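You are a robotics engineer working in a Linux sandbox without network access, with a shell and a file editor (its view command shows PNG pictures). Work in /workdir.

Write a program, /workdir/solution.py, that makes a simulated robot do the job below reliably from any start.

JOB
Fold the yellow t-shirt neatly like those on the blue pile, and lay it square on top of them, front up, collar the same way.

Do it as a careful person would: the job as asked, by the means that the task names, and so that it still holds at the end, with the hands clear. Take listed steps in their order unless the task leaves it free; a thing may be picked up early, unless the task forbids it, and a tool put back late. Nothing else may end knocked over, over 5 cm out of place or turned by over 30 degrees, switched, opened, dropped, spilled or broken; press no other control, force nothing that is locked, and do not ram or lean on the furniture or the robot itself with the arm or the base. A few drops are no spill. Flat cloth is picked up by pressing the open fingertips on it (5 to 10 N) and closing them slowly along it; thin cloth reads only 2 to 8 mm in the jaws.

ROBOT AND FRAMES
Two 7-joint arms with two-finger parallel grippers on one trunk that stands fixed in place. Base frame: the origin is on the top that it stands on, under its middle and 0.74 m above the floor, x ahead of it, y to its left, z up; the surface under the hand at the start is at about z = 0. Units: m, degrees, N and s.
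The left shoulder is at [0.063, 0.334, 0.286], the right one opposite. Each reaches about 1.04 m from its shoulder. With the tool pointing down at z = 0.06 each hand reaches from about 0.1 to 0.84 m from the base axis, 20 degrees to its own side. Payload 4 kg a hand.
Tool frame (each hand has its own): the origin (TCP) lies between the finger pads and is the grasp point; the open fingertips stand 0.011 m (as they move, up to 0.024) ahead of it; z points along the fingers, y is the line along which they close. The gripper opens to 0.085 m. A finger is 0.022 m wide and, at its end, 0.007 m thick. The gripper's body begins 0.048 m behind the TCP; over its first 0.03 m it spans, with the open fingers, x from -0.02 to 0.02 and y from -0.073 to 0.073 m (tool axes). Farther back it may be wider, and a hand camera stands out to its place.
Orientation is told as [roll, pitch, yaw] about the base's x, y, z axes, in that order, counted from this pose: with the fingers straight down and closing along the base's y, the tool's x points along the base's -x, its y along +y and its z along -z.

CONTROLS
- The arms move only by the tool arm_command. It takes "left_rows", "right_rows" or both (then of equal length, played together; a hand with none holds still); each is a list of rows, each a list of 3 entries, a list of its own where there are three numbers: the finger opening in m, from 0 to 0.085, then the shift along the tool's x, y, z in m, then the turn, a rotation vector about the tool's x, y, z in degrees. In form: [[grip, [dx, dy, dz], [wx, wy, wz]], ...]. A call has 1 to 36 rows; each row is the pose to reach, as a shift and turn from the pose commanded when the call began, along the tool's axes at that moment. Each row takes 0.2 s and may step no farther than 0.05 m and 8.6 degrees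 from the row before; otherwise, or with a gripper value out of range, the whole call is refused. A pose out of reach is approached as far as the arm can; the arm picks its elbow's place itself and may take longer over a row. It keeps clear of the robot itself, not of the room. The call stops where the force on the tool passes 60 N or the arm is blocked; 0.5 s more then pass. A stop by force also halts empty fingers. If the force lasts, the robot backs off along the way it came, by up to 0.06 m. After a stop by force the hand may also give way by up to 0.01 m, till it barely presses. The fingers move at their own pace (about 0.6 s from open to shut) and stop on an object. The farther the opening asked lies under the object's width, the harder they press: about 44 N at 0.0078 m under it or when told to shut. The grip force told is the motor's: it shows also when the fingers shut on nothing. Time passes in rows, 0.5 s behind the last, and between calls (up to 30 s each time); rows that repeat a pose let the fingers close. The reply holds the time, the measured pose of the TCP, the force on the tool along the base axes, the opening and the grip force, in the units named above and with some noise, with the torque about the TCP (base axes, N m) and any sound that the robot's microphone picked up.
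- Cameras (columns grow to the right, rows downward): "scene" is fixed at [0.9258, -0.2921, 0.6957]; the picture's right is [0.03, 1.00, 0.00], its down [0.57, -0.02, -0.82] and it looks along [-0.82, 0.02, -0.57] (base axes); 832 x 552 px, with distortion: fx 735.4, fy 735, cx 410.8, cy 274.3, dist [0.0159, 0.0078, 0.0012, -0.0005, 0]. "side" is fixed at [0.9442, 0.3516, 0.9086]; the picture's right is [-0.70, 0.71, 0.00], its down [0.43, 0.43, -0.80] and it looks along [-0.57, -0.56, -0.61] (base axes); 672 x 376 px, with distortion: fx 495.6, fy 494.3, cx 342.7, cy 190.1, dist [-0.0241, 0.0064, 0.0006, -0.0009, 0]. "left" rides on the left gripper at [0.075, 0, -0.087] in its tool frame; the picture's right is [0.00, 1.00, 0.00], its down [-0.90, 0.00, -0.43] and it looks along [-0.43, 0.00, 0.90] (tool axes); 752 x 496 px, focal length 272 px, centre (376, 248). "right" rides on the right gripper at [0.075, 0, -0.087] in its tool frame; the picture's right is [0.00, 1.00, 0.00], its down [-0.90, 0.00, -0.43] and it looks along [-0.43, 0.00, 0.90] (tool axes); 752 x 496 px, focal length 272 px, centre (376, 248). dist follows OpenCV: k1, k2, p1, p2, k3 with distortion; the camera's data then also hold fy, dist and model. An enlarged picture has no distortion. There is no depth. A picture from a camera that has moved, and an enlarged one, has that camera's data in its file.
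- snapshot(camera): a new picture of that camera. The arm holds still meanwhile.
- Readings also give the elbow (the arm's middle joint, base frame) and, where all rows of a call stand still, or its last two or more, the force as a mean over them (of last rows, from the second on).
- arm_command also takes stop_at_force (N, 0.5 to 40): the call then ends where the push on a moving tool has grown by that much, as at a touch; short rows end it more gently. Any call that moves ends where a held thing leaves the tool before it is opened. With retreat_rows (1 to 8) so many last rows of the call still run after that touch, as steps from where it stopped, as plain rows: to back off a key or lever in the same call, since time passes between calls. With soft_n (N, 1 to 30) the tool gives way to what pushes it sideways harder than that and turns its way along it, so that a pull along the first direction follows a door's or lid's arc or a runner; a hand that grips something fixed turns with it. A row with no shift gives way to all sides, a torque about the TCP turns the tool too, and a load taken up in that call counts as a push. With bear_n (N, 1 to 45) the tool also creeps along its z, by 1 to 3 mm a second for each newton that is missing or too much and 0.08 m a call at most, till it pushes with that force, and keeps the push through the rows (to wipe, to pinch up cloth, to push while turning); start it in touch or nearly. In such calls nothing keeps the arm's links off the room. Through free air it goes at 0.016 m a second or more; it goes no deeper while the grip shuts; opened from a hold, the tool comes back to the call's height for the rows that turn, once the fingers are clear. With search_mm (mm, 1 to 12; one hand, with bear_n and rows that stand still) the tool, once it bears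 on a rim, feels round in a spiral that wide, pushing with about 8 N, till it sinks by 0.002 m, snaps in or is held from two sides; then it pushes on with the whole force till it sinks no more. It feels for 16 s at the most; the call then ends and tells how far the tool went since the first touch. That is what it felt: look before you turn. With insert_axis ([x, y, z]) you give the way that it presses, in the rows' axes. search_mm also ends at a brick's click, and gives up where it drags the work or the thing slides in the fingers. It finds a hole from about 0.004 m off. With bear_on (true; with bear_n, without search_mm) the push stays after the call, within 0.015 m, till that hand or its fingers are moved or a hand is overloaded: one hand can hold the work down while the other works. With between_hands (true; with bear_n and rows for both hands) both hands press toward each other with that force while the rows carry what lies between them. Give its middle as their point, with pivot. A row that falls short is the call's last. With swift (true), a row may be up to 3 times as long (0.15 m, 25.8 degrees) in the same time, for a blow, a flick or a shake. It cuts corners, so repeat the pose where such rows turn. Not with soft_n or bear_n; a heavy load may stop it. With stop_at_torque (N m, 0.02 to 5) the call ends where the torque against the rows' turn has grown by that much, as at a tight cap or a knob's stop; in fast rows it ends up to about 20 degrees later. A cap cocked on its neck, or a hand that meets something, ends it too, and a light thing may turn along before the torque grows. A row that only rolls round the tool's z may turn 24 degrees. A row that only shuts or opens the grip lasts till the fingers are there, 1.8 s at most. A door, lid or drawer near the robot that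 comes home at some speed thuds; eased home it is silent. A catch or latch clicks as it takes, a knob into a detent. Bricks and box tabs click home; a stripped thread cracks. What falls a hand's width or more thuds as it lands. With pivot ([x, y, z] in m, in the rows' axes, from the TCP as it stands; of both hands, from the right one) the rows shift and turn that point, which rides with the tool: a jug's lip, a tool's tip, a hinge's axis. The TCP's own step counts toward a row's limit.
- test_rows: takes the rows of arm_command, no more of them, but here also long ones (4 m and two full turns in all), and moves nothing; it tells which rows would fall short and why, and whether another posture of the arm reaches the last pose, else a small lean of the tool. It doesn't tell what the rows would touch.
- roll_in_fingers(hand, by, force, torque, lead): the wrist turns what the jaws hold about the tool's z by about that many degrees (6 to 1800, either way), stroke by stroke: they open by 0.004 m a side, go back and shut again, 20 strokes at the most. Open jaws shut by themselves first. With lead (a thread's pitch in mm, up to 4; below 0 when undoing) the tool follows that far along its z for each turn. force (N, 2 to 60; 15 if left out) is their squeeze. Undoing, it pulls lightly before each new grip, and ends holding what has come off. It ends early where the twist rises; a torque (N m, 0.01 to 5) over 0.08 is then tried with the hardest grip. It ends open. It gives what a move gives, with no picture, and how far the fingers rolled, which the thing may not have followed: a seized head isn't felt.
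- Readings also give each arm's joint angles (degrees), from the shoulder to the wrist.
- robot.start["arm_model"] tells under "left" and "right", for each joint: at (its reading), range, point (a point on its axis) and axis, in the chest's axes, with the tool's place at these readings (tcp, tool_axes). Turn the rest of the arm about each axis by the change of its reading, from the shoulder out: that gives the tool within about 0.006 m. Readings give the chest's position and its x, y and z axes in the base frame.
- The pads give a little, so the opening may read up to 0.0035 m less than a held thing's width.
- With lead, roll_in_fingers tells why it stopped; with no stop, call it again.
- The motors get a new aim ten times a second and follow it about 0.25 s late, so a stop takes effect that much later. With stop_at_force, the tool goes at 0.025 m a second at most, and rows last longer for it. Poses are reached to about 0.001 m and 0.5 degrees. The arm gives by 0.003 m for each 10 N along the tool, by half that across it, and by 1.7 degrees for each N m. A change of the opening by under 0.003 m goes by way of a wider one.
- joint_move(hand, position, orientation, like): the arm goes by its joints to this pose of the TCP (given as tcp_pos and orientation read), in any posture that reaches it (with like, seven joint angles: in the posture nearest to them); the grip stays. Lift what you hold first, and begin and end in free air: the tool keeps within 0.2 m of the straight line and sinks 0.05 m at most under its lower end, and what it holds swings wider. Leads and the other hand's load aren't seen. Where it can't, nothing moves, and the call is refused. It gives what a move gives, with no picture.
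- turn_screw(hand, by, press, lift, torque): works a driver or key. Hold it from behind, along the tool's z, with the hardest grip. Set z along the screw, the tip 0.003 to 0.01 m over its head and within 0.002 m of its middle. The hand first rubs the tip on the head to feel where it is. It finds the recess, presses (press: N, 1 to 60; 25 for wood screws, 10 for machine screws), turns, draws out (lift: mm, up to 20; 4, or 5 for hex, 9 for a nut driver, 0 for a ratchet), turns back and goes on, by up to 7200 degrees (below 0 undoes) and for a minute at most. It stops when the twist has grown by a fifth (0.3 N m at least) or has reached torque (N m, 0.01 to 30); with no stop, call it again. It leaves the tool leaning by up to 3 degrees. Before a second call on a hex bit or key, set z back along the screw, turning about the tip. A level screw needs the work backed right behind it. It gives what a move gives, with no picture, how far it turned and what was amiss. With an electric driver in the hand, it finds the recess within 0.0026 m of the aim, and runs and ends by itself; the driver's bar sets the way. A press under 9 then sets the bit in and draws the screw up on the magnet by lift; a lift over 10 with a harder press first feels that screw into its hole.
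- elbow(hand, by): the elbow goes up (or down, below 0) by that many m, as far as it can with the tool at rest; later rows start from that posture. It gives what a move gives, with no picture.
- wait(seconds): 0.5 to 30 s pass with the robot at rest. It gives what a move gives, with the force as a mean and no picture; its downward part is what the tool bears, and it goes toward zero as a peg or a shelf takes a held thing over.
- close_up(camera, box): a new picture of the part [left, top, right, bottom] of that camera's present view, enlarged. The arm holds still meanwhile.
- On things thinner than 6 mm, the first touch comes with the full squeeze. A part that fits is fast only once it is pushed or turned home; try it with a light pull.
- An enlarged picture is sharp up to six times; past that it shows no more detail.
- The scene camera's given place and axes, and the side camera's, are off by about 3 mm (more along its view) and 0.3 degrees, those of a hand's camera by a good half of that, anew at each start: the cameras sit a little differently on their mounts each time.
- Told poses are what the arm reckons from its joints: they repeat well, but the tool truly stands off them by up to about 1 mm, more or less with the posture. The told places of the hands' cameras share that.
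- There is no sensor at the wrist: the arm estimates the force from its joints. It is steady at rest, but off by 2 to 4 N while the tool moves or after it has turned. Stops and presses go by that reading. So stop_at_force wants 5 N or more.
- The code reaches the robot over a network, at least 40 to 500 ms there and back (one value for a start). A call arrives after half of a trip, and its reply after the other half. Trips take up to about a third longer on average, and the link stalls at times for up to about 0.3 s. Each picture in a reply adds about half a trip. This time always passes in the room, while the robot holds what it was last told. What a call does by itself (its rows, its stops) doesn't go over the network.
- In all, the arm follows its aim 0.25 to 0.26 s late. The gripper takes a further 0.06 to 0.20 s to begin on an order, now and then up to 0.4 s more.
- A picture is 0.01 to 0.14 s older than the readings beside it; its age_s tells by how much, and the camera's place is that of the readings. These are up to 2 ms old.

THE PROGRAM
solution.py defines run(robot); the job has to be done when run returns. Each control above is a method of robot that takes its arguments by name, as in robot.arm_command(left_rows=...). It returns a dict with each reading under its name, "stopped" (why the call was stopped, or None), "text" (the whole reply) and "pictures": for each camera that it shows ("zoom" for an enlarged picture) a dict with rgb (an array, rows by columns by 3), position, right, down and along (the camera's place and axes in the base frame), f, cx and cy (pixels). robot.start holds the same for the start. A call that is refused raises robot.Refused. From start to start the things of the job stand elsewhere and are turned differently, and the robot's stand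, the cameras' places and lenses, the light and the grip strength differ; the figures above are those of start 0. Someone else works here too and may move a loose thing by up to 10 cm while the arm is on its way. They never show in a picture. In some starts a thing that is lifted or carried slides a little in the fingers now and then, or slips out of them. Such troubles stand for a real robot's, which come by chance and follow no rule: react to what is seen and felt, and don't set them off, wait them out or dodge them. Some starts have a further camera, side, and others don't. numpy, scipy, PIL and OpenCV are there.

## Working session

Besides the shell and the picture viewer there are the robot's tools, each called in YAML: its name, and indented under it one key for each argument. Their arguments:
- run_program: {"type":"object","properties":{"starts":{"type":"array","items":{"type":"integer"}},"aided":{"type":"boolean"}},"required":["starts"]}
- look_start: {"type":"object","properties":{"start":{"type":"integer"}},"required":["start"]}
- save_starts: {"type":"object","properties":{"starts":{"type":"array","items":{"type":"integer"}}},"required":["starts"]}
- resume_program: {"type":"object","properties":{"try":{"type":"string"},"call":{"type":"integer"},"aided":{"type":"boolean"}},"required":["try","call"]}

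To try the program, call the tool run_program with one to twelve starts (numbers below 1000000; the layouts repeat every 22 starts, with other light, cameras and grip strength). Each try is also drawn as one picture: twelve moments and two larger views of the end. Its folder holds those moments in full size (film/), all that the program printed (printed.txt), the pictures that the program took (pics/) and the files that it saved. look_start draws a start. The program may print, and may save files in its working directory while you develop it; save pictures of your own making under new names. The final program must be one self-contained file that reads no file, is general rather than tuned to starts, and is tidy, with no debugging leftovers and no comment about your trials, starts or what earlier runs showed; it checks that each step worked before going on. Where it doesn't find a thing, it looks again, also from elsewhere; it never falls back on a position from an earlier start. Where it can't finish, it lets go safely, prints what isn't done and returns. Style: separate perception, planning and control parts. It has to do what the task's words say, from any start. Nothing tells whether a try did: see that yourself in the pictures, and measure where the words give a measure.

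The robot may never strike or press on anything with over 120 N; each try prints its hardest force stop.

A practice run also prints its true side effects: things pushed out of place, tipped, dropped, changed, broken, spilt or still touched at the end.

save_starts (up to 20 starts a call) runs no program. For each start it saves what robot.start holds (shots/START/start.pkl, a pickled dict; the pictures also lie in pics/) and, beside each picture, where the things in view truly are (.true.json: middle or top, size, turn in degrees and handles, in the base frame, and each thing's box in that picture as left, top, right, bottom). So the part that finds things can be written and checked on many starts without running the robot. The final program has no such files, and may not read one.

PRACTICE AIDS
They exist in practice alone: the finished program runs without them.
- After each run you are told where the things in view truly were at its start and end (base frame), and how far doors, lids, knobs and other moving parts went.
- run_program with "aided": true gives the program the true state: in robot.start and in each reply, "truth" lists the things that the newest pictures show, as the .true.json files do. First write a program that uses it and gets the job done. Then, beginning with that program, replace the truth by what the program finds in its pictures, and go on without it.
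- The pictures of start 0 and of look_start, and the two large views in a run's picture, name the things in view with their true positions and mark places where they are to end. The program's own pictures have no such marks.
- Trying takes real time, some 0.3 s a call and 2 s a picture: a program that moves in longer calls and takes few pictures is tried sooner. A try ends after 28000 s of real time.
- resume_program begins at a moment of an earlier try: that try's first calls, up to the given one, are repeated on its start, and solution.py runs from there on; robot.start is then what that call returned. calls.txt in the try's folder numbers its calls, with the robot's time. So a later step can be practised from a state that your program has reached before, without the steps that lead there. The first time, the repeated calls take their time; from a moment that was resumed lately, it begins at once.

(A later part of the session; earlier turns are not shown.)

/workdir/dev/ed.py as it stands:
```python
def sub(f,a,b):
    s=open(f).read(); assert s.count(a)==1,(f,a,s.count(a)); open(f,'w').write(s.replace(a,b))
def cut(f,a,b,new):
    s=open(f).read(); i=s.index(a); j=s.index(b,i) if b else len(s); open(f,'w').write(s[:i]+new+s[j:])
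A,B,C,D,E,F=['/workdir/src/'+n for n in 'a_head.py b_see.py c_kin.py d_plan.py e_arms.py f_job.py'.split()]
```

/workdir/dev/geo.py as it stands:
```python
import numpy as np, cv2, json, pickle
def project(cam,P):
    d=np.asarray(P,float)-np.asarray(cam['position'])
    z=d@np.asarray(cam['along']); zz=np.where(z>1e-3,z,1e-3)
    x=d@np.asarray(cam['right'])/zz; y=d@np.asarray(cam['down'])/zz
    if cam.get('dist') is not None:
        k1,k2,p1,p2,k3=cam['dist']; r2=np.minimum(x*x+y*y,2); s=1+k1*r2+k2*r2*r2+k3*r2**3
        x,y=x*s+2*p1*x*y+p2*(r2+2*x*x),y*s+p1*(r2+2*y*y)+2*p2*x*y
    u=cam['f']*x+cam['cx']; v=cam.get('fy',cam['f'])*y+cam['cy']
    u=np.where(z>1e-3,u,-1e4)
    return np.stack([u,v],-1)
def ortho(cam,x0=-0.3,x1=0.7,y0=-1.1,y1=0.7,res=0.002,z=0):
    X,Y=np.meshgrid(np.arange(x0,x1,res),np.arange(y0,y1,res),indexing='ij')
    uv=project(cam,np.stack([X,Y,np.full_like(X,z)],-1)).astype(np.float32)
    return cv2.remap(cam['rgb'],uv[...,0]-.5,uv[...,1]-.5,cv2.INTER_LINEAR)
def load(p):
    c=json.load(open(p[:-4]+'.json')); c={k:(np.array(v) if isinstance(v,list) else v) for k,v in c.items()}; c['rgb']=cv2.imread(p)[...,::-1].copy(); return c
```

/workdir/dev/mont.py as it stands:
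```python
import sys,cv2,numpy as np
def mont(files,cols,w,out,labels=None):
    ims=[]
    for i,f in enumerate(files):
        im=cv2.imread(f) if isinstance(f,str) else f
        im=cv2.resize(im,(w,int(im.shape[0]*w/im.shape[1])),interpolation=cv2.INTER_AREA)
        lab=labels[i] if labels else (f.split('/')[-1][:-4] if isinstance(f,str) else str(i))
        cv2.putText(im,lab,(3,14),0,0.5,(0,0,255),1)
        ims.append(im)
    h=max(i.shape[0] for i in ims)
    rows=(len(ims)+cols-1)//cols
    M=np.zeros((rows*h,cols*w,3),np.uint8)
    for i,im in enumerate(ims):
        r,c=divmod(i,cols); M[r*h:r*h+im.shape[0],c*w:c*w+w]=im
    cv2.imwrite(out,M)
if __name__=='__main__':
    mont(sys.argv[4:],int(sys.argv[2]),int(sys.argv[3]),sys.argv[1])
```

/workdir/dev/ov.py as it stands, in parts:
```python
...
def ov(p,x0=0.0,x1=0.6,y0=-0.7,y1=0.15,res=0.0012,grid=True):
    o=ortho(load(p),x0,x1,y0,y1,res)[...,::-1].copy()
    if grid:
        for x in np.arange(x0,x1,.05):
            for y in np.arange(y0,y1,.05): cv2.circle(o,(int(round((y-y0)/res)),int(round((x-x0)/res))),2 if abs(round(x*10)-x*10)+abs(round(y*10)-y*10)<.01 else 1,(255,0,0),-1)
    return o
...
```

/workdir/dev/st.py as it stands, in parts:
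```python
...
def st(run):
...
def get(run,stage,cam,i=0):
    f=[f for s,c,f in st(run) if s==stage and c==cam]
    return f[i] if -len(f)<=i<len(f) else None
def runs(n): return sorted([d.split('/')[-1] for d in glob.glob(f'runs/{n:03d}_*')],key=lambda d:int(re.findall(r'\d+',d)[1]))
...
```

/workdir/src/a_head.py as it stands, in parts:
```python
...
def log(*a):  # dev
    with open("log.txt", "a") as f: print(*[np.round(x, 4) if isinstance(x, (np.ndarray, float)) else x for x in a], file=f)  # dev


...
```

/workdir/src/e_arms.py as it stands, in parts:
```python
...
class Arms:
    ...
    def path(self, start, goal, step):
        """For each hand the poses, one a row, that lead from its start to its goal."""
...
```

```bash
cd /workdir; cat dev/ov.py; python3 -c "
import sys; sys.path.insert(0,'dev')
from st import *
ims=[];lab=[]
for r in runs(14):
    fs=[f for s,c,f in st(r) if s=='check' and c=='left']
    n=int(re.findall(r'\d+',r)[1])
    L=open(f'runs/{r}/log.txt').read()
    for f in fs:
        pile=eval(re.findall(r'STATE (.*)',L)[-1])['pile'][0]
        ims.append(ov(f,pile[0]-0.17,pile[0]+0.17,pile[1]-0.16,pile[1]+0.16,res=0.32/400,z=0.055)); lab.append(r[9:]+' '+f.split('/')[-1][:5])
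mont(ims,4,400,'dev/m.png',lab)
"
```

```text
import sys;sys.path.insert(0,'dev')
from geo import *
from mont import mont
import glob
def ov(p,x0=0.0,x1=0.6,y0=-0.7,y1=0.15,res=0.0012,grid=True):
    o=ortho(load(p),x0,x1,y0,y1,res)[...,::-1].copy()
    if grid:
        for x in np.arange(x0,x1,.05):
            for y in np.arange(y0,y1,.05): cv2.circle(o,(int(round((y-y0)/res)),int(round((x-x0)/res))),2 if abs(round(x*10)-x*10)+abs(round(y*10)-y*10)<.01 else 1,(255,0,0),-1)
    return o
def pics(run,cam): return sorted(glob.glob(f'runs/{run}/pics/*_{cam}.png'))Traceback (most recent call last):
  File "<string>", line 11, in <module>
    ims.append(ov(f,pile[0]-0.17,pile[0]+0.17,pile[1]-0.16,pile[1]+0.16,res=0.32/400,z=0.055)); lab.append(r[9:]+' '+f.split('/')[-1][:5])
               ~~^^^^^^^^^^^^^^^^^^^^^^^^^^^^^^^^^^^^^^^^^^^^^^^^^^^^^^^^^^^^^^^^^^^^^^^^^^^^
TypeError: ov() got an unexpected keyword argument 'z'
```

```bash
cd /workdir; cat dev/geo.py | head -40; sed -i 's/def ov(p,x0=0.0,x1=0.6,y0=-0.7,y1=0.15,res=0.0012,grid=True):/def ov(p,x0=0.0,x1=0.6,y0=-0.7,y1=0.15,res=0.0012,grid=True,**k):/; s/o=ortho(load(p),x0,x1,y0,y1,res)/o=ortho(load(p),x0,x1,y0,y1,res,**k)/' dev/ov.py; cat > dev/fin.py <<'E'
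import sys; sys.path.insert(0,'dev')
from st import *
ims=[];lab=[]
for r in runs(int(sys.argv[1])):
    fs=[f for s,c,f in st(r) if s=='check' and c=='left']
    L=open(f'runs/{r}/log.txt').read()
    for f in fs:
        pile=eval(re.findall(r'STATE (.*)',L)[-1])['pile'][0]
        ims.append(ov(f,pile[0]-0.16,pile[0]+0.16,pile[1]-0.16,pile[1]+0.16,res=0.32/380,z=0.055,grid=False)); lab.append(r[9:]+' '+f.split('/')[-1][:5])
mont(ims,5 if len(ims)>12 else 4,380,'dev/m.png',lab)
E
python3 dev/fin.py 14
```

```text
import numpy as np, cv2, json, pickle
def project(cam,P):
    d=np.asarray(P,float)-np.asarray(cam['position'])
    z=d@np.asarray(cam['along']); zz=np.where(z>1e-3,z,1e-3)
    x=d@np.asarray(cam['right'])/zz; y=d@np.asarray(cam['down'])/zz
    if cam.get('dist') is not None:
        k1,k2,p1,p2,k3=cam['dist']; r2=np.minimum(x*x+y*y,2); s=1+k1*r2+k2*r2*r2+k3*r2**3
        x,y=x*s+2*p1*x*y+p2*(r2+2*x*x),y*s+p1*(r2+2*y*y)+2*p2*x*y
    u=cam['f']*x+cam['cx']; v=cam.get('fy',cam['f'])*y+cam['cy']
    u=np.where(z>1e-3,u,-1e4)
    return np.stack([u,v],-1)
def ortho(cam,x0=-0.3,x1=0.7,y0=-1.1,y1=0.7,res=0.002,z=0):
    X,Y=np.meshgrid(np.arange(x0,x1,res),np.arange(y0,y1,res),indexing='ij')
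    uv=project(cam,np.stack([X,Y,np.full_like(X,z)],-1)).astype(np.float32)
    return cv2.remap(cam['rgb'],uv[...,0]-.5,uv[...,1]-.5,cv2.INTER_LINEAR)
def load(p):
    c=json.load(open(p[:-4]+'.json')); c={k:(np.array(v) if isinstance(v,list) else v) for k,v in c.items()}; c['rgb']=cv2.imread(p)[...,::-1].copy(); return c
```

View /workdir/dev/m.png

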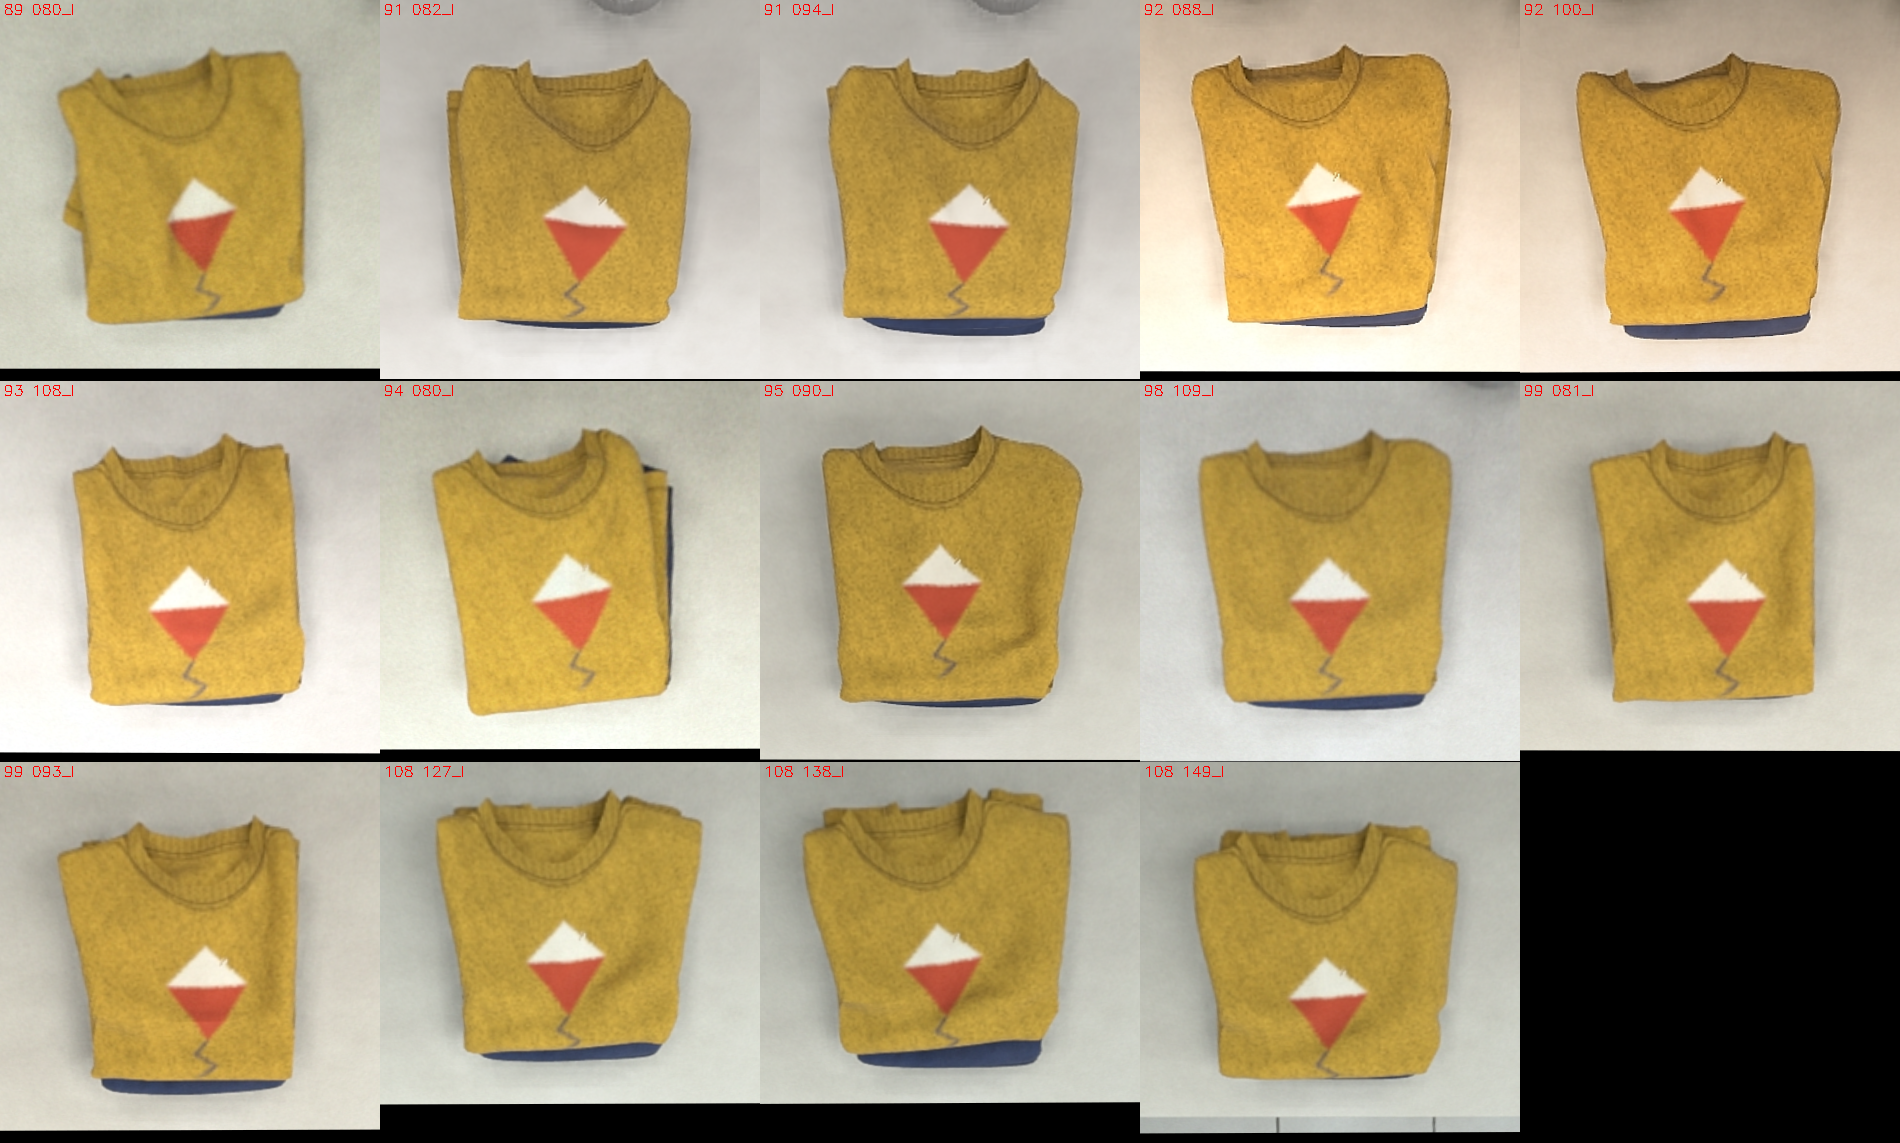

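```bash
cd /workdir; grep -A2 "PIC check left" runs/014_start95/log.txt | cut -c1-900; grep -A1 "PIC pick_up right" runs/014_start95/log.txt | cut -c1-700; python3 - <<'E'
import json,glob
f=sorted(glob.glob('shots/7/*/*.true.json')+glob.glob('shots/7/*.true.json'))
print(f)
for t in json.load(open(f[0])): print(t)
E
```

```text
PIC check left
    truth {'centre': [0.344, 0.323, 0.052], 'corners': [[0.25, 0.433, 0.038], [0.245, 0.217, 0.049], [0.449, 0.233, 0.057], [0.448, 0.406, 0.053]], 'top_z': 0.073, 'own_corners': [[0.269, 0.305, 0.051], [0.267, 0.36, 0.048], [0.257, 0.324, 0.05], [0.277, 0.262, 0.052]], 'lies_open': 0.3, 'neck': [0.231, 0.302, 0.041]}
result [ 0.003 -0.006  0.009  0.016] Box(centre=array([0.344, 0.325]), up=array([-1.   ,  0.026]), length=0.21754785841617433, width=0.19699787237151253, height=0.04099999999999998) [0.011 0.002 0.009 0.011] True
PIC pick_up right
    truth {'centre': [0.328, -0.118, 0.013], 'corners': [[0.235, -0.019, 0.012], [0.262, -0.243, 0.011], [0.415, -0.227, 0.007], [0.409, -0.014, 0.018]], 'top_z': 0.037, 'own_corners': [[0.331, -0.181, 0.008], [0.288, -0.183, 0.006], [0.377, -0.152, 0.021], [0.381, -0.18, 0.012]], 'lies_open': 0.27, 'neck': [0.341, -0.239, 0.002]}
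--
PIC pick_up right
    truth {'centre': [0.328, -0.118, 0.013], 'corners': [[0.235, -0.019, 0.012], [0.262, -0.243, 0.011], [0.415, -0.227, 0.007], [0.409, -0.014, 0.018]], 'top_z': 0.037, 'own_corners': [[0.331, -0.181, 0.008], [0.288, -0.183, 0.006], [0.377, -0.152, 0.021], [0.381, -0.18, 0.012]], 'lies_open': 0.27, 'neck': [0.341, -0.239, 0.002]}
--
PIC pick_up right
    truth {'centre': [0.192, 0.32, 0.188], 'corners': [[0.13, 0.244, 0.095], [0.201, 0.226, 0.291], [0.22, 0.409, 0.109], [0.155, 0.407, 0.095]], 'top_z': 0.303, 'own_corners': [[0.205, 0.303, 0.107], [0.209, 0.36, 0.107], [0.19, 0.321, 0.106], [0.199, 0.263, 0.118]], 'lies_open': 0.1, 'neck': [0.176, 0.299, 0.074]}
['shots/7/pics/000_left.true.json', 'shots/7/pics/000_right.true.json', 'shots/7/pics/000_scene.true.json', 'shots/7/pics/000_side.true.json']
time_s
things
```

```bash
cd /workdir; sed -n '/===== spread/,/===== take_sleeve/p' runs/014_start105/log.txt | grep -v "^STATE\|truth" | cut -c1-220 | head -50; grep -B4 -m1 "Setback in take_sleeve" runs/014_start105/log.txt | cut -c1-400
```

```text
===== spread
[work/spread/view rows 9] t=42.9 wall=316
    l [ 0.266 -0.079  0.25 ] yaw 180 [0. 0.] F [-3.0, 2.7, 0.3] gap 0.0853 0.0 q [ 54  24 -13  88   6  69 -68] err 0.0005
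    r [ 0.251 -0.449  0.06 ] yaw 142 [-3.  2.] F [2.4, 1.4, 1.8] gap 0.0041 11.9 q [-32  23   0 142   1  19  -7] err 0.0003
PIC spread left
far cuff Cuff(tip=array([ 0.224, -0.102]), along=array([ 0.999, -0.053]), out=array([0.053, 0.999]), score=-inf)
pinch {'left': Pinch(point=array([ 0.243, -0.117]), out=86.95022141343257, yaw=176.9502214134326, lean=array([0., 0.]), level=0.0, opening=0.04)}
[work/spread/pinch rows 3] t=44.3 wall=336
    l [ 0.243 -0.117  0.125] yaw 177 [0. 0.] F [0.9, 2.6, 1.5] gap 0.0397 0.0 q [ 60  35 -12  94   9  51 -72] err 0.0008
    r [ 0.251 -0.449  0.06 ] yaw 142 [-3.  2.] F [2.1, 1.2, 1.9] gap 0.0041 11.5 q [-32  23   0 142   1  19  -7] err 0.0004
PIC spread left
    changed 0.0 seen 0.952
[work/spread/pinch rows 6] t=46.9 wall=379
    l [ 0.244 -0.118  0.027] yaw 177 [0. 0.] F [-2.6, 2.0, 8.7] gap 0.0035 42.9 q [ 61  45  -9  99  11  37 -73] err 0.0036
    r [ 0.251 -0.449  0.06 ] yaw 142 [-3.  2.] F [2.2, 2.2, 2.0] gap 0.0041 11.7 q [-32  23   0 142   1  19  -7] err 0.0004
[work/spread/carry rows 22] t=52.6 wall=482
    l [ 0.151 -0.054  0.2  ] yaw 180 [  0. -28.] F [-1.1, 2.8, 0.6] gap 0.0032 42.4 q [ 45   7 -26 131 -21  17 -51] err 0.0012
    r [ 0.151 -0.404  0.2  ] yaw 180 [-12.  10.] F [1.7, 1.5, 1.6] gap 0.0041 11.4 q [-37  -5   2 136   0  64  39] err 0.0010
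[work/spread/release rows 4] t=54.7 wall=508
    l [ 0.151 -0.054  0.2  ] yaw 180 [  0. -28.] F [-1.2, 2.8, 1.1] gap 0.0032 42.8 q [ 45   7 -26 131 -21  17 -52] err 0.0011
    r [ 0.151 -0.403  0.31 ] yaw 180 [-12.  10.] F [1.7, 1.3, 2.2] gap 0.04 0.0 q [-39 -14   0 120   0  90  39] err 0.0006
===== take_hem
[work/take_hem/view rows 6] t=57.2 wall=538
    l [ 0.151 -0.054  0.2  ] yaw 180 [  0. -28.] F [-1.8, 3.0, 1.2] gap 0.0032 42.9 q [ 45   7 -26 131 -21  17 -52] err 0.0011
    r [ 0.347 -0.23   0.28 ] yaw 180 [0. 0.] F [1.6, 1.2, 2.0] gap 0.0853 0.1 q [-18   3 -39 109   2  68 -21] err 0.0014
PIC take_hem right
Setback in take_hem: the shirt is not where it should be.
[work/let_go rows 3] t=59.3 wall=565
    l [ 0.151 -0.055  0.089] yaw 180 [  0. -28.] F [-1.5, 4.1, 2.5] gap 0.0032 42.8 q [ 45  29 -31 140 -22 -13 -47] err 0.0008
    r [ 0.347 -0.23   0.28 ] yaw 180 [0. 0.] F [1.1, 1.5, 2.2] gap 0.0853 0.0 q [-18   3 -39 109   2  68 -21] err 0.0013
[work/let_go/release rows 4] t=61.2 wall=589
    l [ 0.151 -0.055  0.201] yaw 180 [  0. -28.] F [-2.7, 2.8, 2.2] gap 0.0403 0.0 q [ 43   7 -29 131 -19  17 -54] err 0.0006
    r [ 0.347 -0.23   0.28 ] yaw 180 [0. 0.] F [1.6, 1.7, 2.2] gap 0.0853 0.0 q [-18   3 -39 109   2  68 -21] err 0.0013
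[work/let_go/swing swing] t=65.2 wall=600
    l [0.38  0.3   0.361] yaw 180 [0. 0.] F [-2.2, 2.4, 1.6] gap 0.0403 0.0 q [ 4  1  0 96  0 83 -5] err 0.0007
    r [ 0.347 -0.23   0.28 ] yaw 180 [0. 0.] F [1.7, 1.7, 2.3] gap 0.0853 0.1 q [-18   3 -39 109   2  68 -21] err 0.0014
[work/let_go/swing swing] t=67.7 wall=604
    l [0.38 0.3  0.36] yaw 180 [0. 0.] F [-2.4, 2.5, 1.5] gap 0.0403 0.0 q [ 4  1 -1 96  0 83 -5] err 0.0006
    r [ 0.38  -0.301  0.36 ] yaw 180 [0. 0.] F [2.4, 2.5, 1.7] gap 0.0853 0.0 q [-14   2 -19  95   1  83  -6] err 0.0008
===== take_sleeve
[work/take_sleeve/pinch rows 14] t=75.6 wall=617
    l [0.36  0.218 0.33 ] yaw 180 [0. 0.] F [-2.0, 3.4, 2.0] gap 0.0853 0.1 q [ 12   2  -8 100   0  78 -21] err 0.0004
    r [ 0.154 -0.304  0.138] yaw 85 [ -4. -49.] F [-0.2, 1.7, 4.0] gap 0.0429 0.0 q [  54   28  -13  138   20   61 -171] err 0.0248
    NOTE ["right hand out of reach, approached as far as the arm can: row 13 (row 13: the arm would meet the robot's body; short by 0.006 m and 2.0 degrees)"]
Setback in take_sleeve: a move ended early (out of reach).
```

```bash
cd /workdir; sed -n '/===== fold_in_half/,/===== take_sleeve/p' runs/014_start88/log.txt | grep -v "^STATE\|truth" | cut -c1-320 | head -30; grep -E "^(side|   true|drag|cuff |=====)" runs/014_start104/log.txt | sed -E 's/([0-9]\.[0-9]{3})[0-9]+/\1/g; s/array//g' | cut -c1-230
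```

```text
===== fold_in_half
[work/fold_in_half/look/view rows 11] t=107.2 wall=1085
    l [0.36  0.101 0.33 ] yaw 180 [0. 0.] F [-0.1, -0.8, 2.7] gap 0.0853 0.1 q [ 32  10  -6  92   1  79 -38] err 0.0008
    r [ 0.336 -0.282  0.33 ] yaw 180 [-1.  0.] F [0.7, 5.3, -2.0] gap 0.0853 0.1 q [  6  -3  -3 105   0  79  -9] err 0.0004
PIC fold_in_half right
strip Box(centre=array([ 0.327, -0.278]), up=array([-0.041,  0.999]), length=0.4208492538563951, width=0.17221909177904998, height=0.0) [0.007 0.003 0.003 0.001]
pinch {'left': Pinch(point=array([ 0.253, -0.1  ]), out=92.37050337767057, yaw=182.37050337767056, lean=array([ 9.406, -9.619]), level=0.0015, opening=0.05), 'right': Pinch(point=array([ 0.384, -0.078]), out=92.37050337767057, yaw=182.37050337767056, lean=array([ -8.579, -10.364]), level=0.0015, opening=0.05)}
    clearance 0.0269
[work/fold_in_half/pinch rows 7] t=110.1 wall=1090
    l [ 0.251 -0.099  0.127] yaw 182 [  9. -10.] F [-1.2, -0.5, 4.2] gap 0.0504 0.0 q [ 63  28  -9 110  18  32 -87] err 0.0005
    r [ 0.386 -0.075  0.127] yaw 182 [ -9. -10.] F [1.4, 3.5, -1.8] gap 0.05 0.0 q [ 31  36 -13  94  10  64 -46] err 0.0008
PIC fold_in_half right
    changed 0.0224 seen 1.0
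    clearance 0.0269
[work/fold_in_half/pinch rows 6] t=113.3 wall=1125
    l [ 0.252 -0.1    0.029] yaw 182 [  9. -10.] F [-0.2, -1.1, 8.2] gap 0.0032 17.4 q [ 69  39   0 115  23  14 -93] err 0.0020
    r [ 0.386 -0.076  0.028] yaw 182 [ -9. -10.] F [0.8, 5.1, -0.7] gap 0.0015 0.4 q [ 33  46 -11  98  13  50 -48] err 0.0007
    clearance 0.0273
[work/fold_in_half/carry rows 18] t=117.8 wall=1208
    l [ 0.253 -0.199  0.051] yaw 182 [  9. -24.] F [0.4, -0.1, 6.2] gap 0.0032 16.7 q [ 68  41  -3 109  26   5 -98] err 0.0010
    r [ 0.392 -0.186  0.053] yaw 182 [-9. -0.] F [1.1, 4.9, -2.4] gap 0.0 33.3 q [ 12  36 -13 113   7  40 -26] err 0.0010
Setback in fold_in_half: the shirt slipped out of the fingers.
    clearance 0.0321
[work/let_go rows 1] t=118.8 wall=1224
    l [ 0.254 -0.198  0.052] yaw 182 [  9. -24.] F [0.6, -0.8, 5.6] gap 0.0032 16.6 q [ 68  41  -3 109  26   5 -98] err 0.0004
    r [ 0.392 -0.186  0.054] yaw 182 [-9. -0.] F [0.9, 4.6, -2.7] gap 0.0 33.5 q [ 12  36 -12 113   7  40 -26] err 0.0007
    clearance 0.0321
[work/let_go/release rows 4] t=121.0 wall=1255
    l [ 0.255 -0.199  0.162] yaw 182 [  9. -24.] F [1.0, -0.6, 2.4] gap 0.04 0.0 q [ 60  30 -14 104  21  23 -91] err 0.0008
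    r [ 0.393 -0.186  0.164] yaw 182 [-9. -0.] F [2.8, 4.8, -3.5] gap 0.04 0.0 q [ 10  24 -15 106   3  58 -24] err 0.0005
===== survey
===== take_sleeve
===== spread
===== take_hem
===== turn_over
side Side(corner=([ 0.364, -0.49 ]), up=([-0.,  1.]), out=([1., 0.])) want [ 0.364 -0.48 ]
   true (Side(corner=([ 0.364, -0.49 ]), up=([-0.045,  0.999]), out=([0.999, 0.045])), 0.001) 0 0
drag -0.013
===== take_far_side
side Side(corner=([ 0.364, -0.492]), up=([-0.,  1.]), out=([1., 0.])) want [ 0.364 -0.48 ]
   true (Side(corner=([ 0.364, -0.492]), up=([-0.037,  0.999]), out=([0.999, 0.037])), 0.000) 0 0
cuff Cuff(tip=([ 0.441, -0.156]), along=([-0.44 , -0.898]), out=([ 0.898, -0.44 ]), score=0.264) (0.249, 0.332) half widths [0.046 0.058 0.082 0.097 0.113 0.119 0.138]
===== turn_over
side Side(corner=([ 0.358, -0.477]), up=([0.048, 0.999]), out=([ 0.999, -0.048])) want [ 0.364 -0.48 ]
   true (Side(corner=([ 0.358, -0.477]), up=([0.026, 1.   ]), out=([ 1.   , -0.026])), 0.003) 0 291
drag 0.002
===== take_far_side
side Side(corner=([ 0.357, -0.481]), up=([0.053, 0.999]), out=([ 0.999, -0.053])) want [ 0.364 -0.48 ]
   true (Side(corner=([ 0.357, -0.481]), up=([0.036, 0.999]), out=([ 0.999, -0.036])), -0.000) 274 274
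cuff Cuff(tip=([ 0.446, -0.164]), along=([-0.443, -0.896]), out=([ 0.896, -0.443]), score=-0.051) (0.237, 0.319) half widths [0.078 0.088 0.104 0.116 0.131 0.151 0.161]
===== turn_over
side Side(corner=([ 0.352, -0.464]), up=([-0.019,  1.   ]), out=([1.   , 0.019])) want [ 0.364 -0.48 ]
   true (Side(corner=([ 0.352, -0.464]), up=([-0.028,  1.   ]), out=([1.   , 0.028])), 0.001) 0 0
drag -0.020
===== take_far_side
side Side(corner=([ 0.325, -0.467]), up=([0.128, 0.992]), out=([ 0.992, -0.128])) want [ 0.364 -0.48 ]
   true (Side(corner=([ 0.325, -0.467]), up=([0.038, 0.999]), out=([ 0.999, -0.038])), 0.004) 0 0
cuff Cuff(tip=([ 0.434, -0.142]), along=([-0.507, -0.862]), out=([ 0.862, -0.507]), score=0.614) (0.256, 0.329) half widths [0.066 0.066 0.068 0.068 0.064 0.076 0.092]
===== turn_over
side Side(corner=([ 0.36 , -0.496]), up=([0.107, 0.994]), out=([ 0.994, -0.107])) want [ 0.364 -0.48 ]
   true (Side(corner=([ 0.36 , -0.496]), up=([0.073, 0.997]), out=([ 0.997, -0.073])), 0.002) 20 318
drag 0.018
side Side(corner=([ 0.358, -0.495]), up=([0.113, 0.994]), out=([ 0.994, -0.113])) want [ 0.364 -0.48 ]
   true (Side(corner=([ 0.358, -0.495]), up=([0.074, 0.997]), out=([ 0.997, -0.074])), 0.005) 62 255
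drag 0.016
side Side(corner=([ 0.324, -0.5  ]), up=([0.122, 0.992]), out=([ 0.992, -0.122])) want [ 0.364 -0.48 ]
   true (Side(corner=([ 0.324, -0.5  ]), up=([0.067, 0.998]), out=([ 0.998, -0.067])), 0.006) 96 243
drag -0.019
===== take_far_side
side Side(corner=([ 0.321, -0.504]), up=([0.122, 0.992]), out=([ 0.992, -0.122])) want [ 0.364 -0.48 ]
   true (Side(corner=([ 0.321, -0.504]), up=([0.076, 0.997]), out=([ 0.997, -0.076])), 0.002) 286 286
cuff Cuff(tip=([ 0.438, -0.18 ]), along=([-0.548, -0.837]), out=([ 0.837, -0.548]), score=0.471) (0.251, 0.331) half widths [0.054 0.065 0.082 0.104 0.122 0.148 0.165]
===== turn_over
```

```bash
cd /workdir; python3 - <<'E'
import json,glob
for t in json.load(open('shots/7/pics/000_scene.true.json'))['things']: print(t)
import sys; sys.path.insert(0,'dev')
from st import *
ims=[];lab=[]
for r,its in (('014_start105',[('take_sleeve','right',0),('spread','left',0),('take_hem','right',0),('take_sleeve','right',3)]),('014_start104',[('take_far_side','right',0),('take_far_side','right',2),('turn_over','right',2),('take_far_side','right',4)]),('014_start88',[('fold_in_half','right',0),('take_sleeve','right',3),('spread','left',2),('take_hem','right',2)])):
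    for it in its:
        f=get(r,*it); ims.append(ov(f,0.0,0.6,-0.6,0.15,res=0.75/480)); lab.append(r[9:]+f.split('/')[-1][:5])
mont(ims,4,480,'dev/m.png',lab)
E
```

```text
{'name': 'yellow t-shirt', 'centre': [0.324, -0.065, 0.035], 'corners': [[0.231, -0.131, 0.001], [0.386, -0.161, 0.005], [0.405, -0.027, 0.002], [0.252, 0.027, 0.011]], 'top_z': 0.118, 'own_corners': [[0.368, -0.053, 0.003], [0.327, -0.052, 0.001], [0.267, 0.0, 0.001], [0.358, -0.163, 0.001]], 'lies_open': 0.21, 'neck': [0.273, -0.087, 0.007], 'box': [297, 374, 460, 554]}
{'name': 'folded blue t-shirt', 'centre': [0.339, 0.325, 0.031], 'size': [0.189, 0.229, 0.021], 'yaw': 91.0, 'tilt': 0, 'foot_top_z': [0.021, 0.042], 'box': [555, 245, 755, 400]}
{'name': 'folded blue t-shirt', 'centre': [0.34, 0.333, 0.01], 'size': [0.189, 0.229, 0.021], 'yaw': 89.0, 'tilt': 0, 'foot_top_z': [-0.002, 0.022], 'box': [559, 304, 756, 409]}
```

View /workdir/dev/m.png

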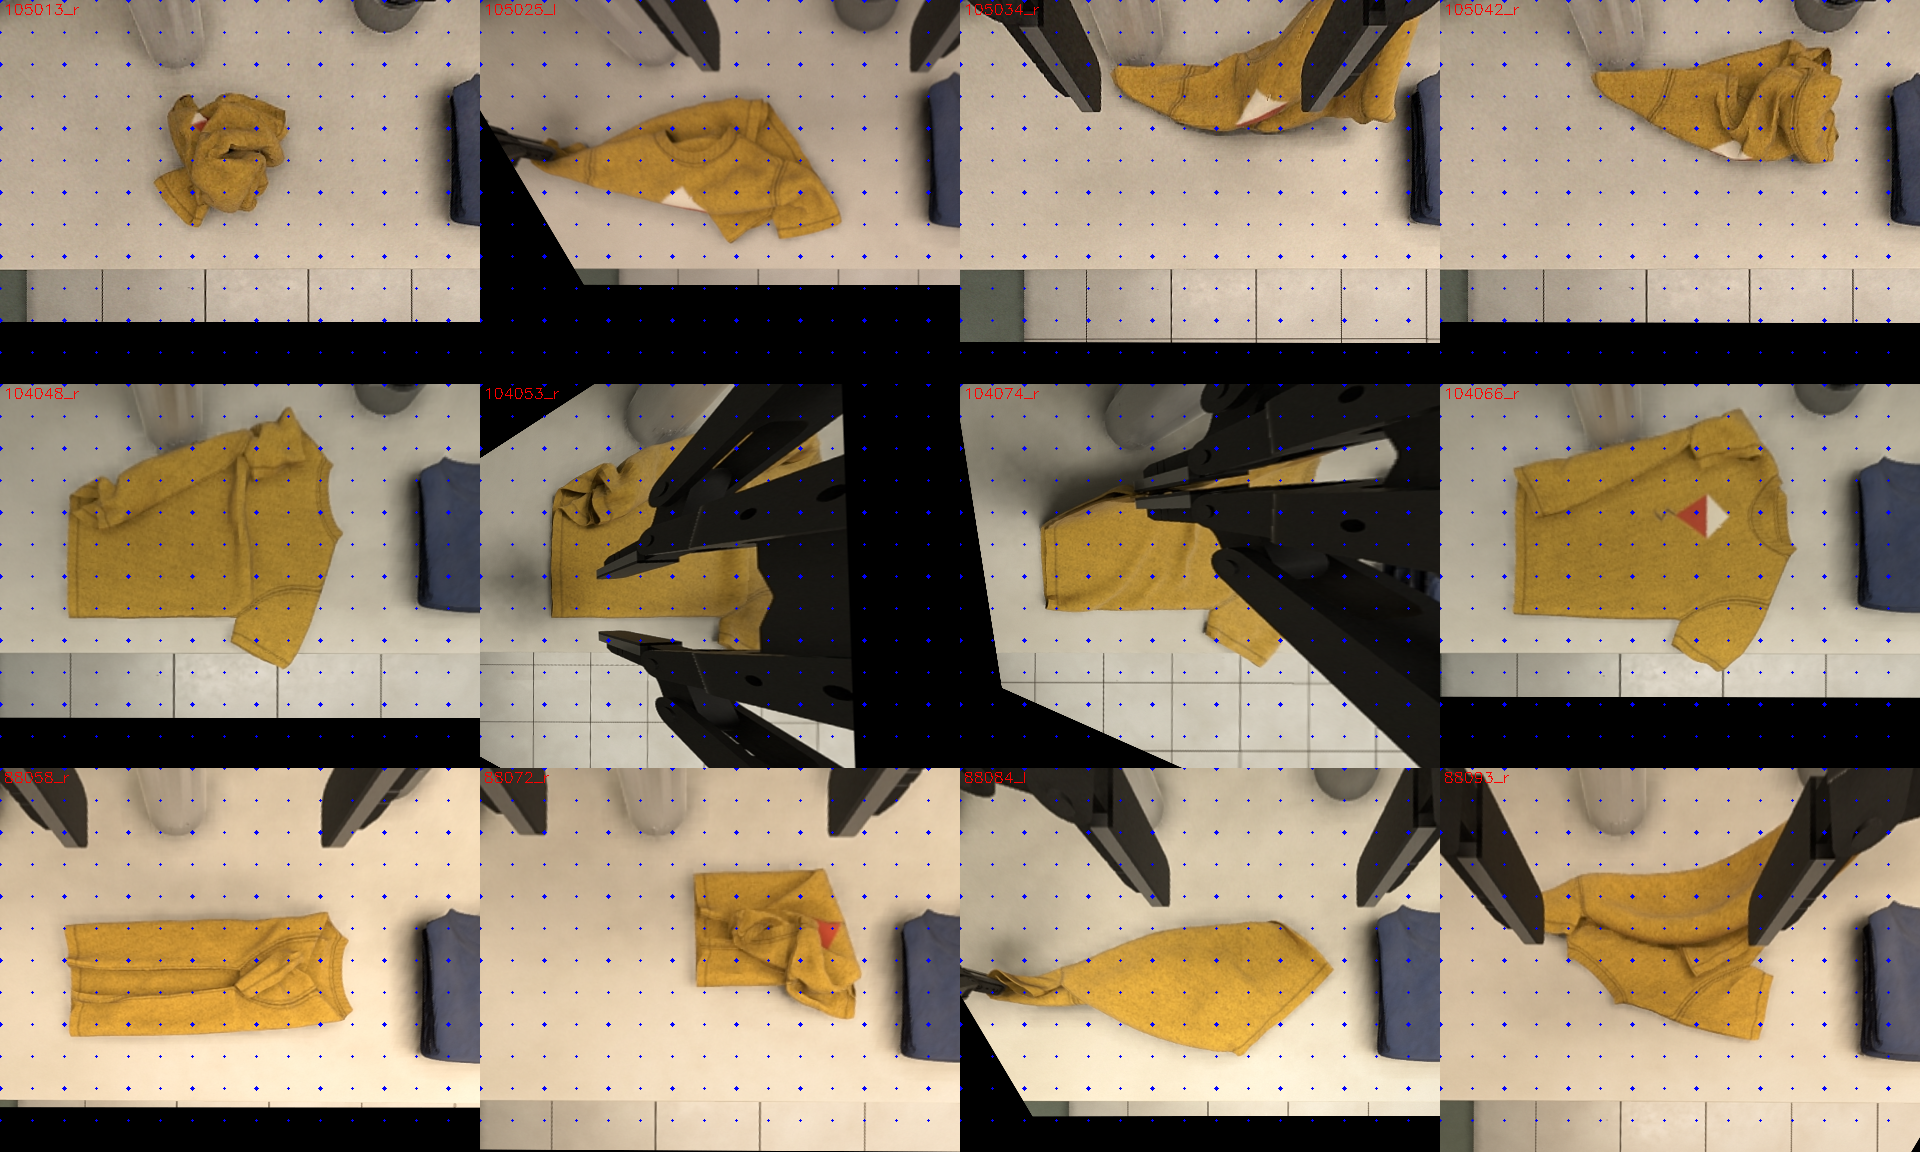

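View /workdir/runs/014_start105/film.png

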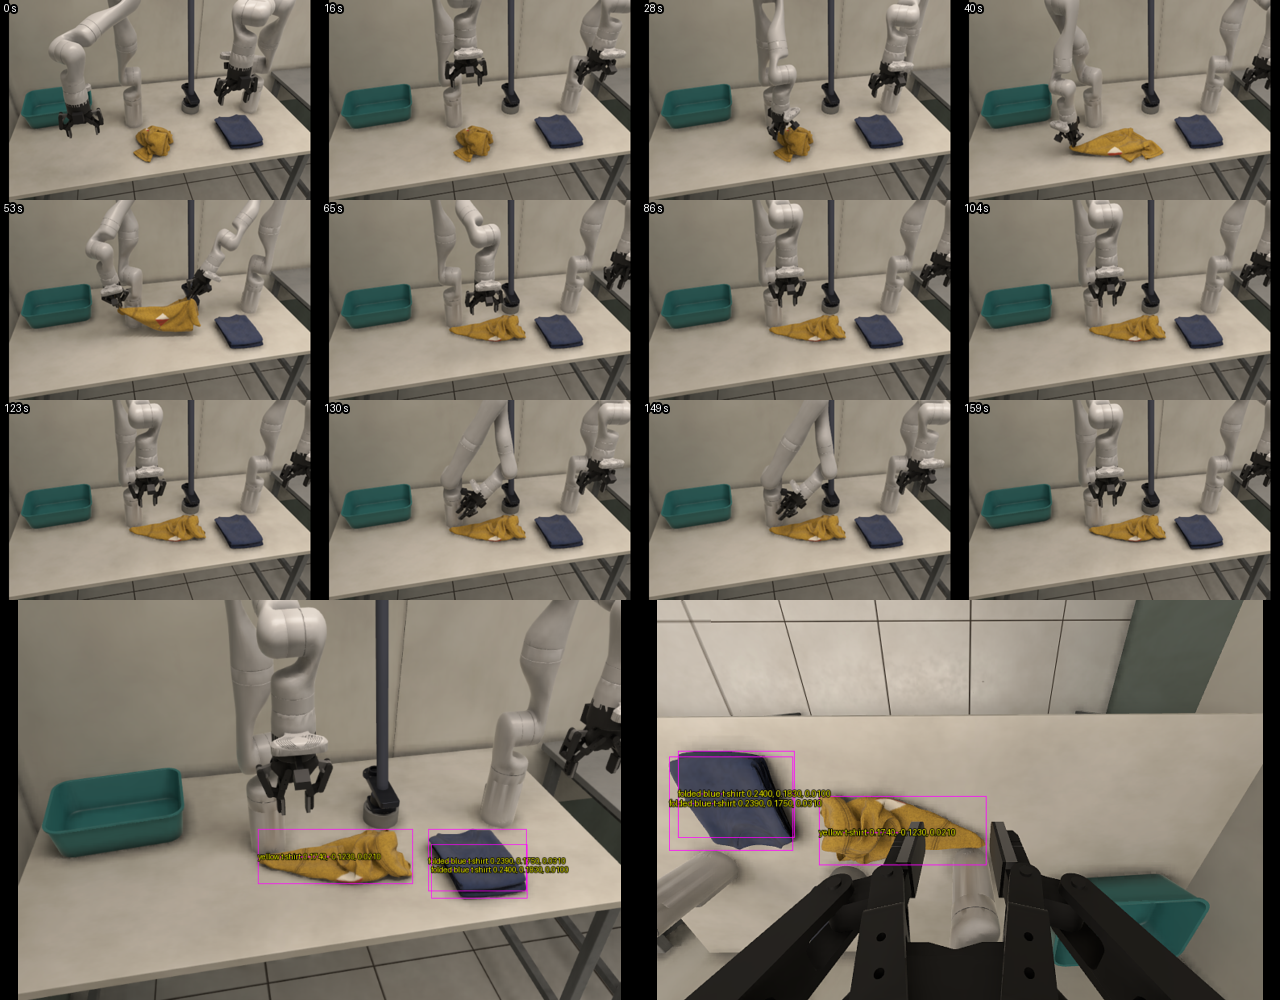

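```bash
cd /workdir; ls dev; for n in 001 002 003 004 005 006 007 008 009 010 011; do d=$(ls -d runs/${n}_* | head -1); echo "$(ls -d runs/${n}_* | sed 's/runs\///' | tr '\n' ' ')"; grep -E "^=====" $d/log.txt | tr '\n' ' ' | cut -c1-200; grep -oE "^\[[a-zA-Z_/ ]+" $d/log.txt | uniq | tail -8 | tr '\n' ' '; echo; done 2>&1 | cut -c1-420
```

```text
base.py
cuffs.py
e1.py
e2.py
e3.py
e4.py
ed.py
fin.py
geo.py
m.png
m2.png
mock.py
mont.py
ov.py
regrip.py
src_008
src_011
src_012
src_013
st.py
t.py
t2.py
tr.py
ls: cannot access 'runs/001_*': No such file or directory
ls: cannot access 'runs/001_*': No such file or directory

grep: /log.txt: No such file or directory
grep: /log.txt: No such file or directory

ls: cannot access 'runs/002_*': No such file or directory
ls: cannot access 'runs/002_*': No such file or directory

grep: /log.txt: No such file or directory
grep: /log.txt: No such file or directory

003_start0 
grep: runs/003_start0/log.txt: No such file or directory
grep: runs/003_start0/log.txt: No such file or directory

004_start0 004_start1 004_start3 004_start5 
grep: runs/004_start0/log.txt: No such file or directory
grep: runs/004_start0/log.txt: No such file or directory

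005_start0 005_start11 005_start12 005_start13 005_start2 005_start20 005_start3 005_start7 
grep: runs/005_start0/log.txt: No such file or directory
grep: runs/005_start0/log.txt: No such file or directory

006_start0 006_start1 006_start16 006_start17 006_start18 006_start20 006_start21 006_start3 006_start4 006_start6 006_start7 006_start9 
[swing swing [go rows  
007_start17 007_start20 007_start3 
[swing swing [go rows  
008_start22 008_start23 008_start24 008_start25 008_start26 008_start27 008_start28 008_start29 008_start38 008_start39 008_start42 008_start43 
===== survey ===== take_sleeve ===== spread ===== turn_over ===== fold_near_side ===== fold_far_side 
[spread/carry rows  [spread/release rows  [turn_over/view rows  [turn_over/pinch rows  [turn_over/carry rows  [fold_near_side/carry rows  [fold_near_side/release rows  [fold_far_side/look/view rows  
ls: cannot access 'runs/009_*': No such file or directory
ls: cannot access 'runs/009_*': No such file or directory

grep: /log.txt: No such file or directory
grep: /log.txt: No such file or directory

010_start44 010_start45 010_start46 010_start47 010_start48 010_start49 010_start50 010_start51 010_start60 010_start61 010_start62 010_start64 
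===== survey ===== take_sleeve ===== spread ===== turn_over ===== fold_near_side ===== fold_far_side 
[spread/carry rows  [spread/release rows  [turn_over/view rows  [turn_over/pinch rows  [turn_over/carry rows  [fold_near_side/carry rows  [fold_near_side/release rows  [fold_far_side/look/view rows  
011_start47 011_start52 011_start53 011_start54 011_start55 011_start56 011_start57 011_start58 011_start59 011_start60 011_start63 011_start64 
===== survey ===== take_sleeve ===== spread ===== turn_over 
[take_sleeve/pinch rows  [take_sleeve/locate_pile/view rows  [take_sleeve/carry rows  [spread/view rows  [spread/pinch rows  [spread/carry rows  [spread/release rows  [turn_over/view rows  
```

```bash
cd /workdir; tail -60 dev/e4.py | cut -c1-230; echo ------; tail -32 dev/e3.py | cut -c1-200; ls runs/003_start0 runs/014_start95 runs/014_start95/film; tail -22 runs/014_start95/calls.txt | cut -c1-100
```

```text
def run(robot):
    a = Arms(robot)
    def go(tag, *legs):
        log("==", tag)
        try: a.move(*legs); return True
        except Setback as e: log("SETBACK", e); return False
    def test(tag, *legs):
        rows = {h + "_rows": a.rows(h, [a.reachable(h, l[h]) for l in legs]) for h in legs[0]}
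        try: log("TEST", tag, [l for l in robot.test_rows(**rows)["text"].split("\n") if not l.startswith(("left_", "right_", "chest", "clock"))])
        except robot.Refused as e: log("TEST", tag, "refused", e)
    a.swing(LEFT, Pose([0.345, 0.2, 0.36], 180)); a.swing(RIGHT, Pose([0.345, -0.3, 0.42], 180))
    a.picture(LEFT); a.picture(RIGHT)
    p = [t for t in a.readings["truth"] if "blue" in t["name"] and t["centre"][2] > 0.02]
    if not p: a.picture(LEFT); p = [t for t in a.readings["truth"] if "blue" in t["name"] and t["centre"][2] > 0.02]
    px, py = p[0]["centre"][:2]
    E = px + 0.18
    def two(x, y, z, yaw=180, l=(0, 0), w=0.15, s=(10, 10)):
        d = unit(yaw)
        return {LEFT: Pose(at([x, y] + d * w / 2, z), yaw, AJAR, -d * s[0] + l), RIGHT: Pose(at([x, y] - d * w / 2, z), yaw, AJAR, d * s[1] + l)}
    yc = min(py - 0.14, -0.04); xc = min(E - 0.115, 0.36)
    go("pre", two(xc, yc, 0.3, w=0.25))
    for w in (0.15, 0.13):
        for s in ((0, 0), (8, 8), (5, 15), (12, 12), (10, 20), (15, 25)):
            k = dict(w=w, s=s)
            test(f"pick {w} {s}", two(xc, yc, 0.15, **k), two(xc, yc, 0.024, l=(0, -10), **k), two(xc, yc - 0.1, 0.2, **k), two(xc + 0.03, yc - 0.08, 0.3, 165, **k), two(px + 0.13, py, 0.3, 90, **k), two(px, py, 0.18, 90, **k), tw
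------
    a.pinch({L: (oc[2], d + (90 if idx % 4 < 2 else 160))}, rows=1 + idx % 2)
    yl = a.pose[L].yaw - d + 90
    yc = y0 - 0.28
    def both(x, z, w=0.21): return {L: a.to(L, [x, yc + w, z], yl), R: a.to(R, [x, yc - w, z])}
    a.move(both(X + 0.05, 0.2, 0.205), both(E + 0.02, 0.43), hold=1, tag="hang2")
    a.snap("scene", L)
    a.move(both(E + 0.05, 0.3), both(E - 0.15, 0.26), both(E - 0.27, 0.18), tag="lay2")
    a.snap("side", L)
    if idx < 4:
        o = replace(a.pose[R], grip=0.04)
        a.move({R: o}, {R: a.to(R, [E - 0.02, yc - 0.05, 0.25], 130, grip=0.04)}, tag="look2")
        a.snap(R)
        oc = np.array(a.shirt["own_corners"])[:, :2]
        a.move({L: a.to(L, a.pose[L].pos + [0.03, 0.08, 0.0])}, tag="aside")
        a.pinch({R: (oc[1], 180)})
        def both(x, z): return {L: a.to(L, [x, y0 - 0.12, z + 0.06], yl - 90), R: a.to(R, [x, y0 - 0.12 - 0.31, z], 90)}
        a.move({L: a.to(L, [E - 0.2, y0 - 0.02, 0.36], yl - 30), R: a.to(R, [E - 0.02, y0 - 0.24, 0.3], 135)}, both(E + 0.03, 0.42), hold=1, tag="hang3")
        a.snap("scene", "side")
        a.move(both(E + 0.06, 0.25), both(E - 0.12, 0.2), both(0.2, 0.12), tag="lay3")
        a.snap(R, L, "scene", "side")
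    else:
        a.move(both(0.2, 0.07), tag="lower")
        a.release(HANDS)
        a.move({L: a.to(L, [E, yc + 0.15, 0.25], 180), R: a.to(R, [E, yc - 0.15, 0.25], 180)}, tag="look2")
        a.snap(R, L)
        oc = np.array(a.shirt["own_corners"])[:, :2]
        a.pinch({L: (oc[1], 180), R: (oc[0], 180)})
        w = max(norm(oc[1] - oc[0]) / 2, 0.145)
        a.move(both(E - 0.1, 0.25, w), both(E + 0.03, 0.48, w), hold=1, tag="hang3")
        a.snap("scene", "side")
        a.move(both(E + 0.06, 0.33, w), both(E - 0.12, 0.33, w), both(E - 0.25, 0.27, w), tag="lay3")
        a.snap(R, L, "scene", "side")
runs/003_start0:
calls.txt
film
film.png
pics
printed.txt
solution.py

runs/014_start95:
calls.txt
film
film.png
log.txt
pics
printed.txt
solution.py

runs/014_start95/film:
00_0s.png
01_17s.png
02_29s.png
03_45s.png
04_56s.png
05_69s.png
06_77s.png
07_89s.png
08_100s.png
09_115s.png
10_134s.png
11_134s.png
51 94.5 s arm_command
52 97.5 s arm_command
53 97.5 s snapshot
54 99.8 s arm_command
55 99.8 s snapshot
56 102.2 s arm_command
57 107.4 s arm_command
58 109.3 s arm_command
59 112.3 s arm_command
60 112.3 s snapshot
61 114.7 s arm_command
62 114.8 s snapshot
63 117.1 s arm_command
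64 117.2 s snapshot
65 119.0 s arm_command
66 124.3 s arm_command
67 124.3 s snapshot
68 127.7 s arm_command
69 130.0 s arm_command
70 133.9 s arm_command
71 133.9 s snapshot
72 134.1 s snapshot
```

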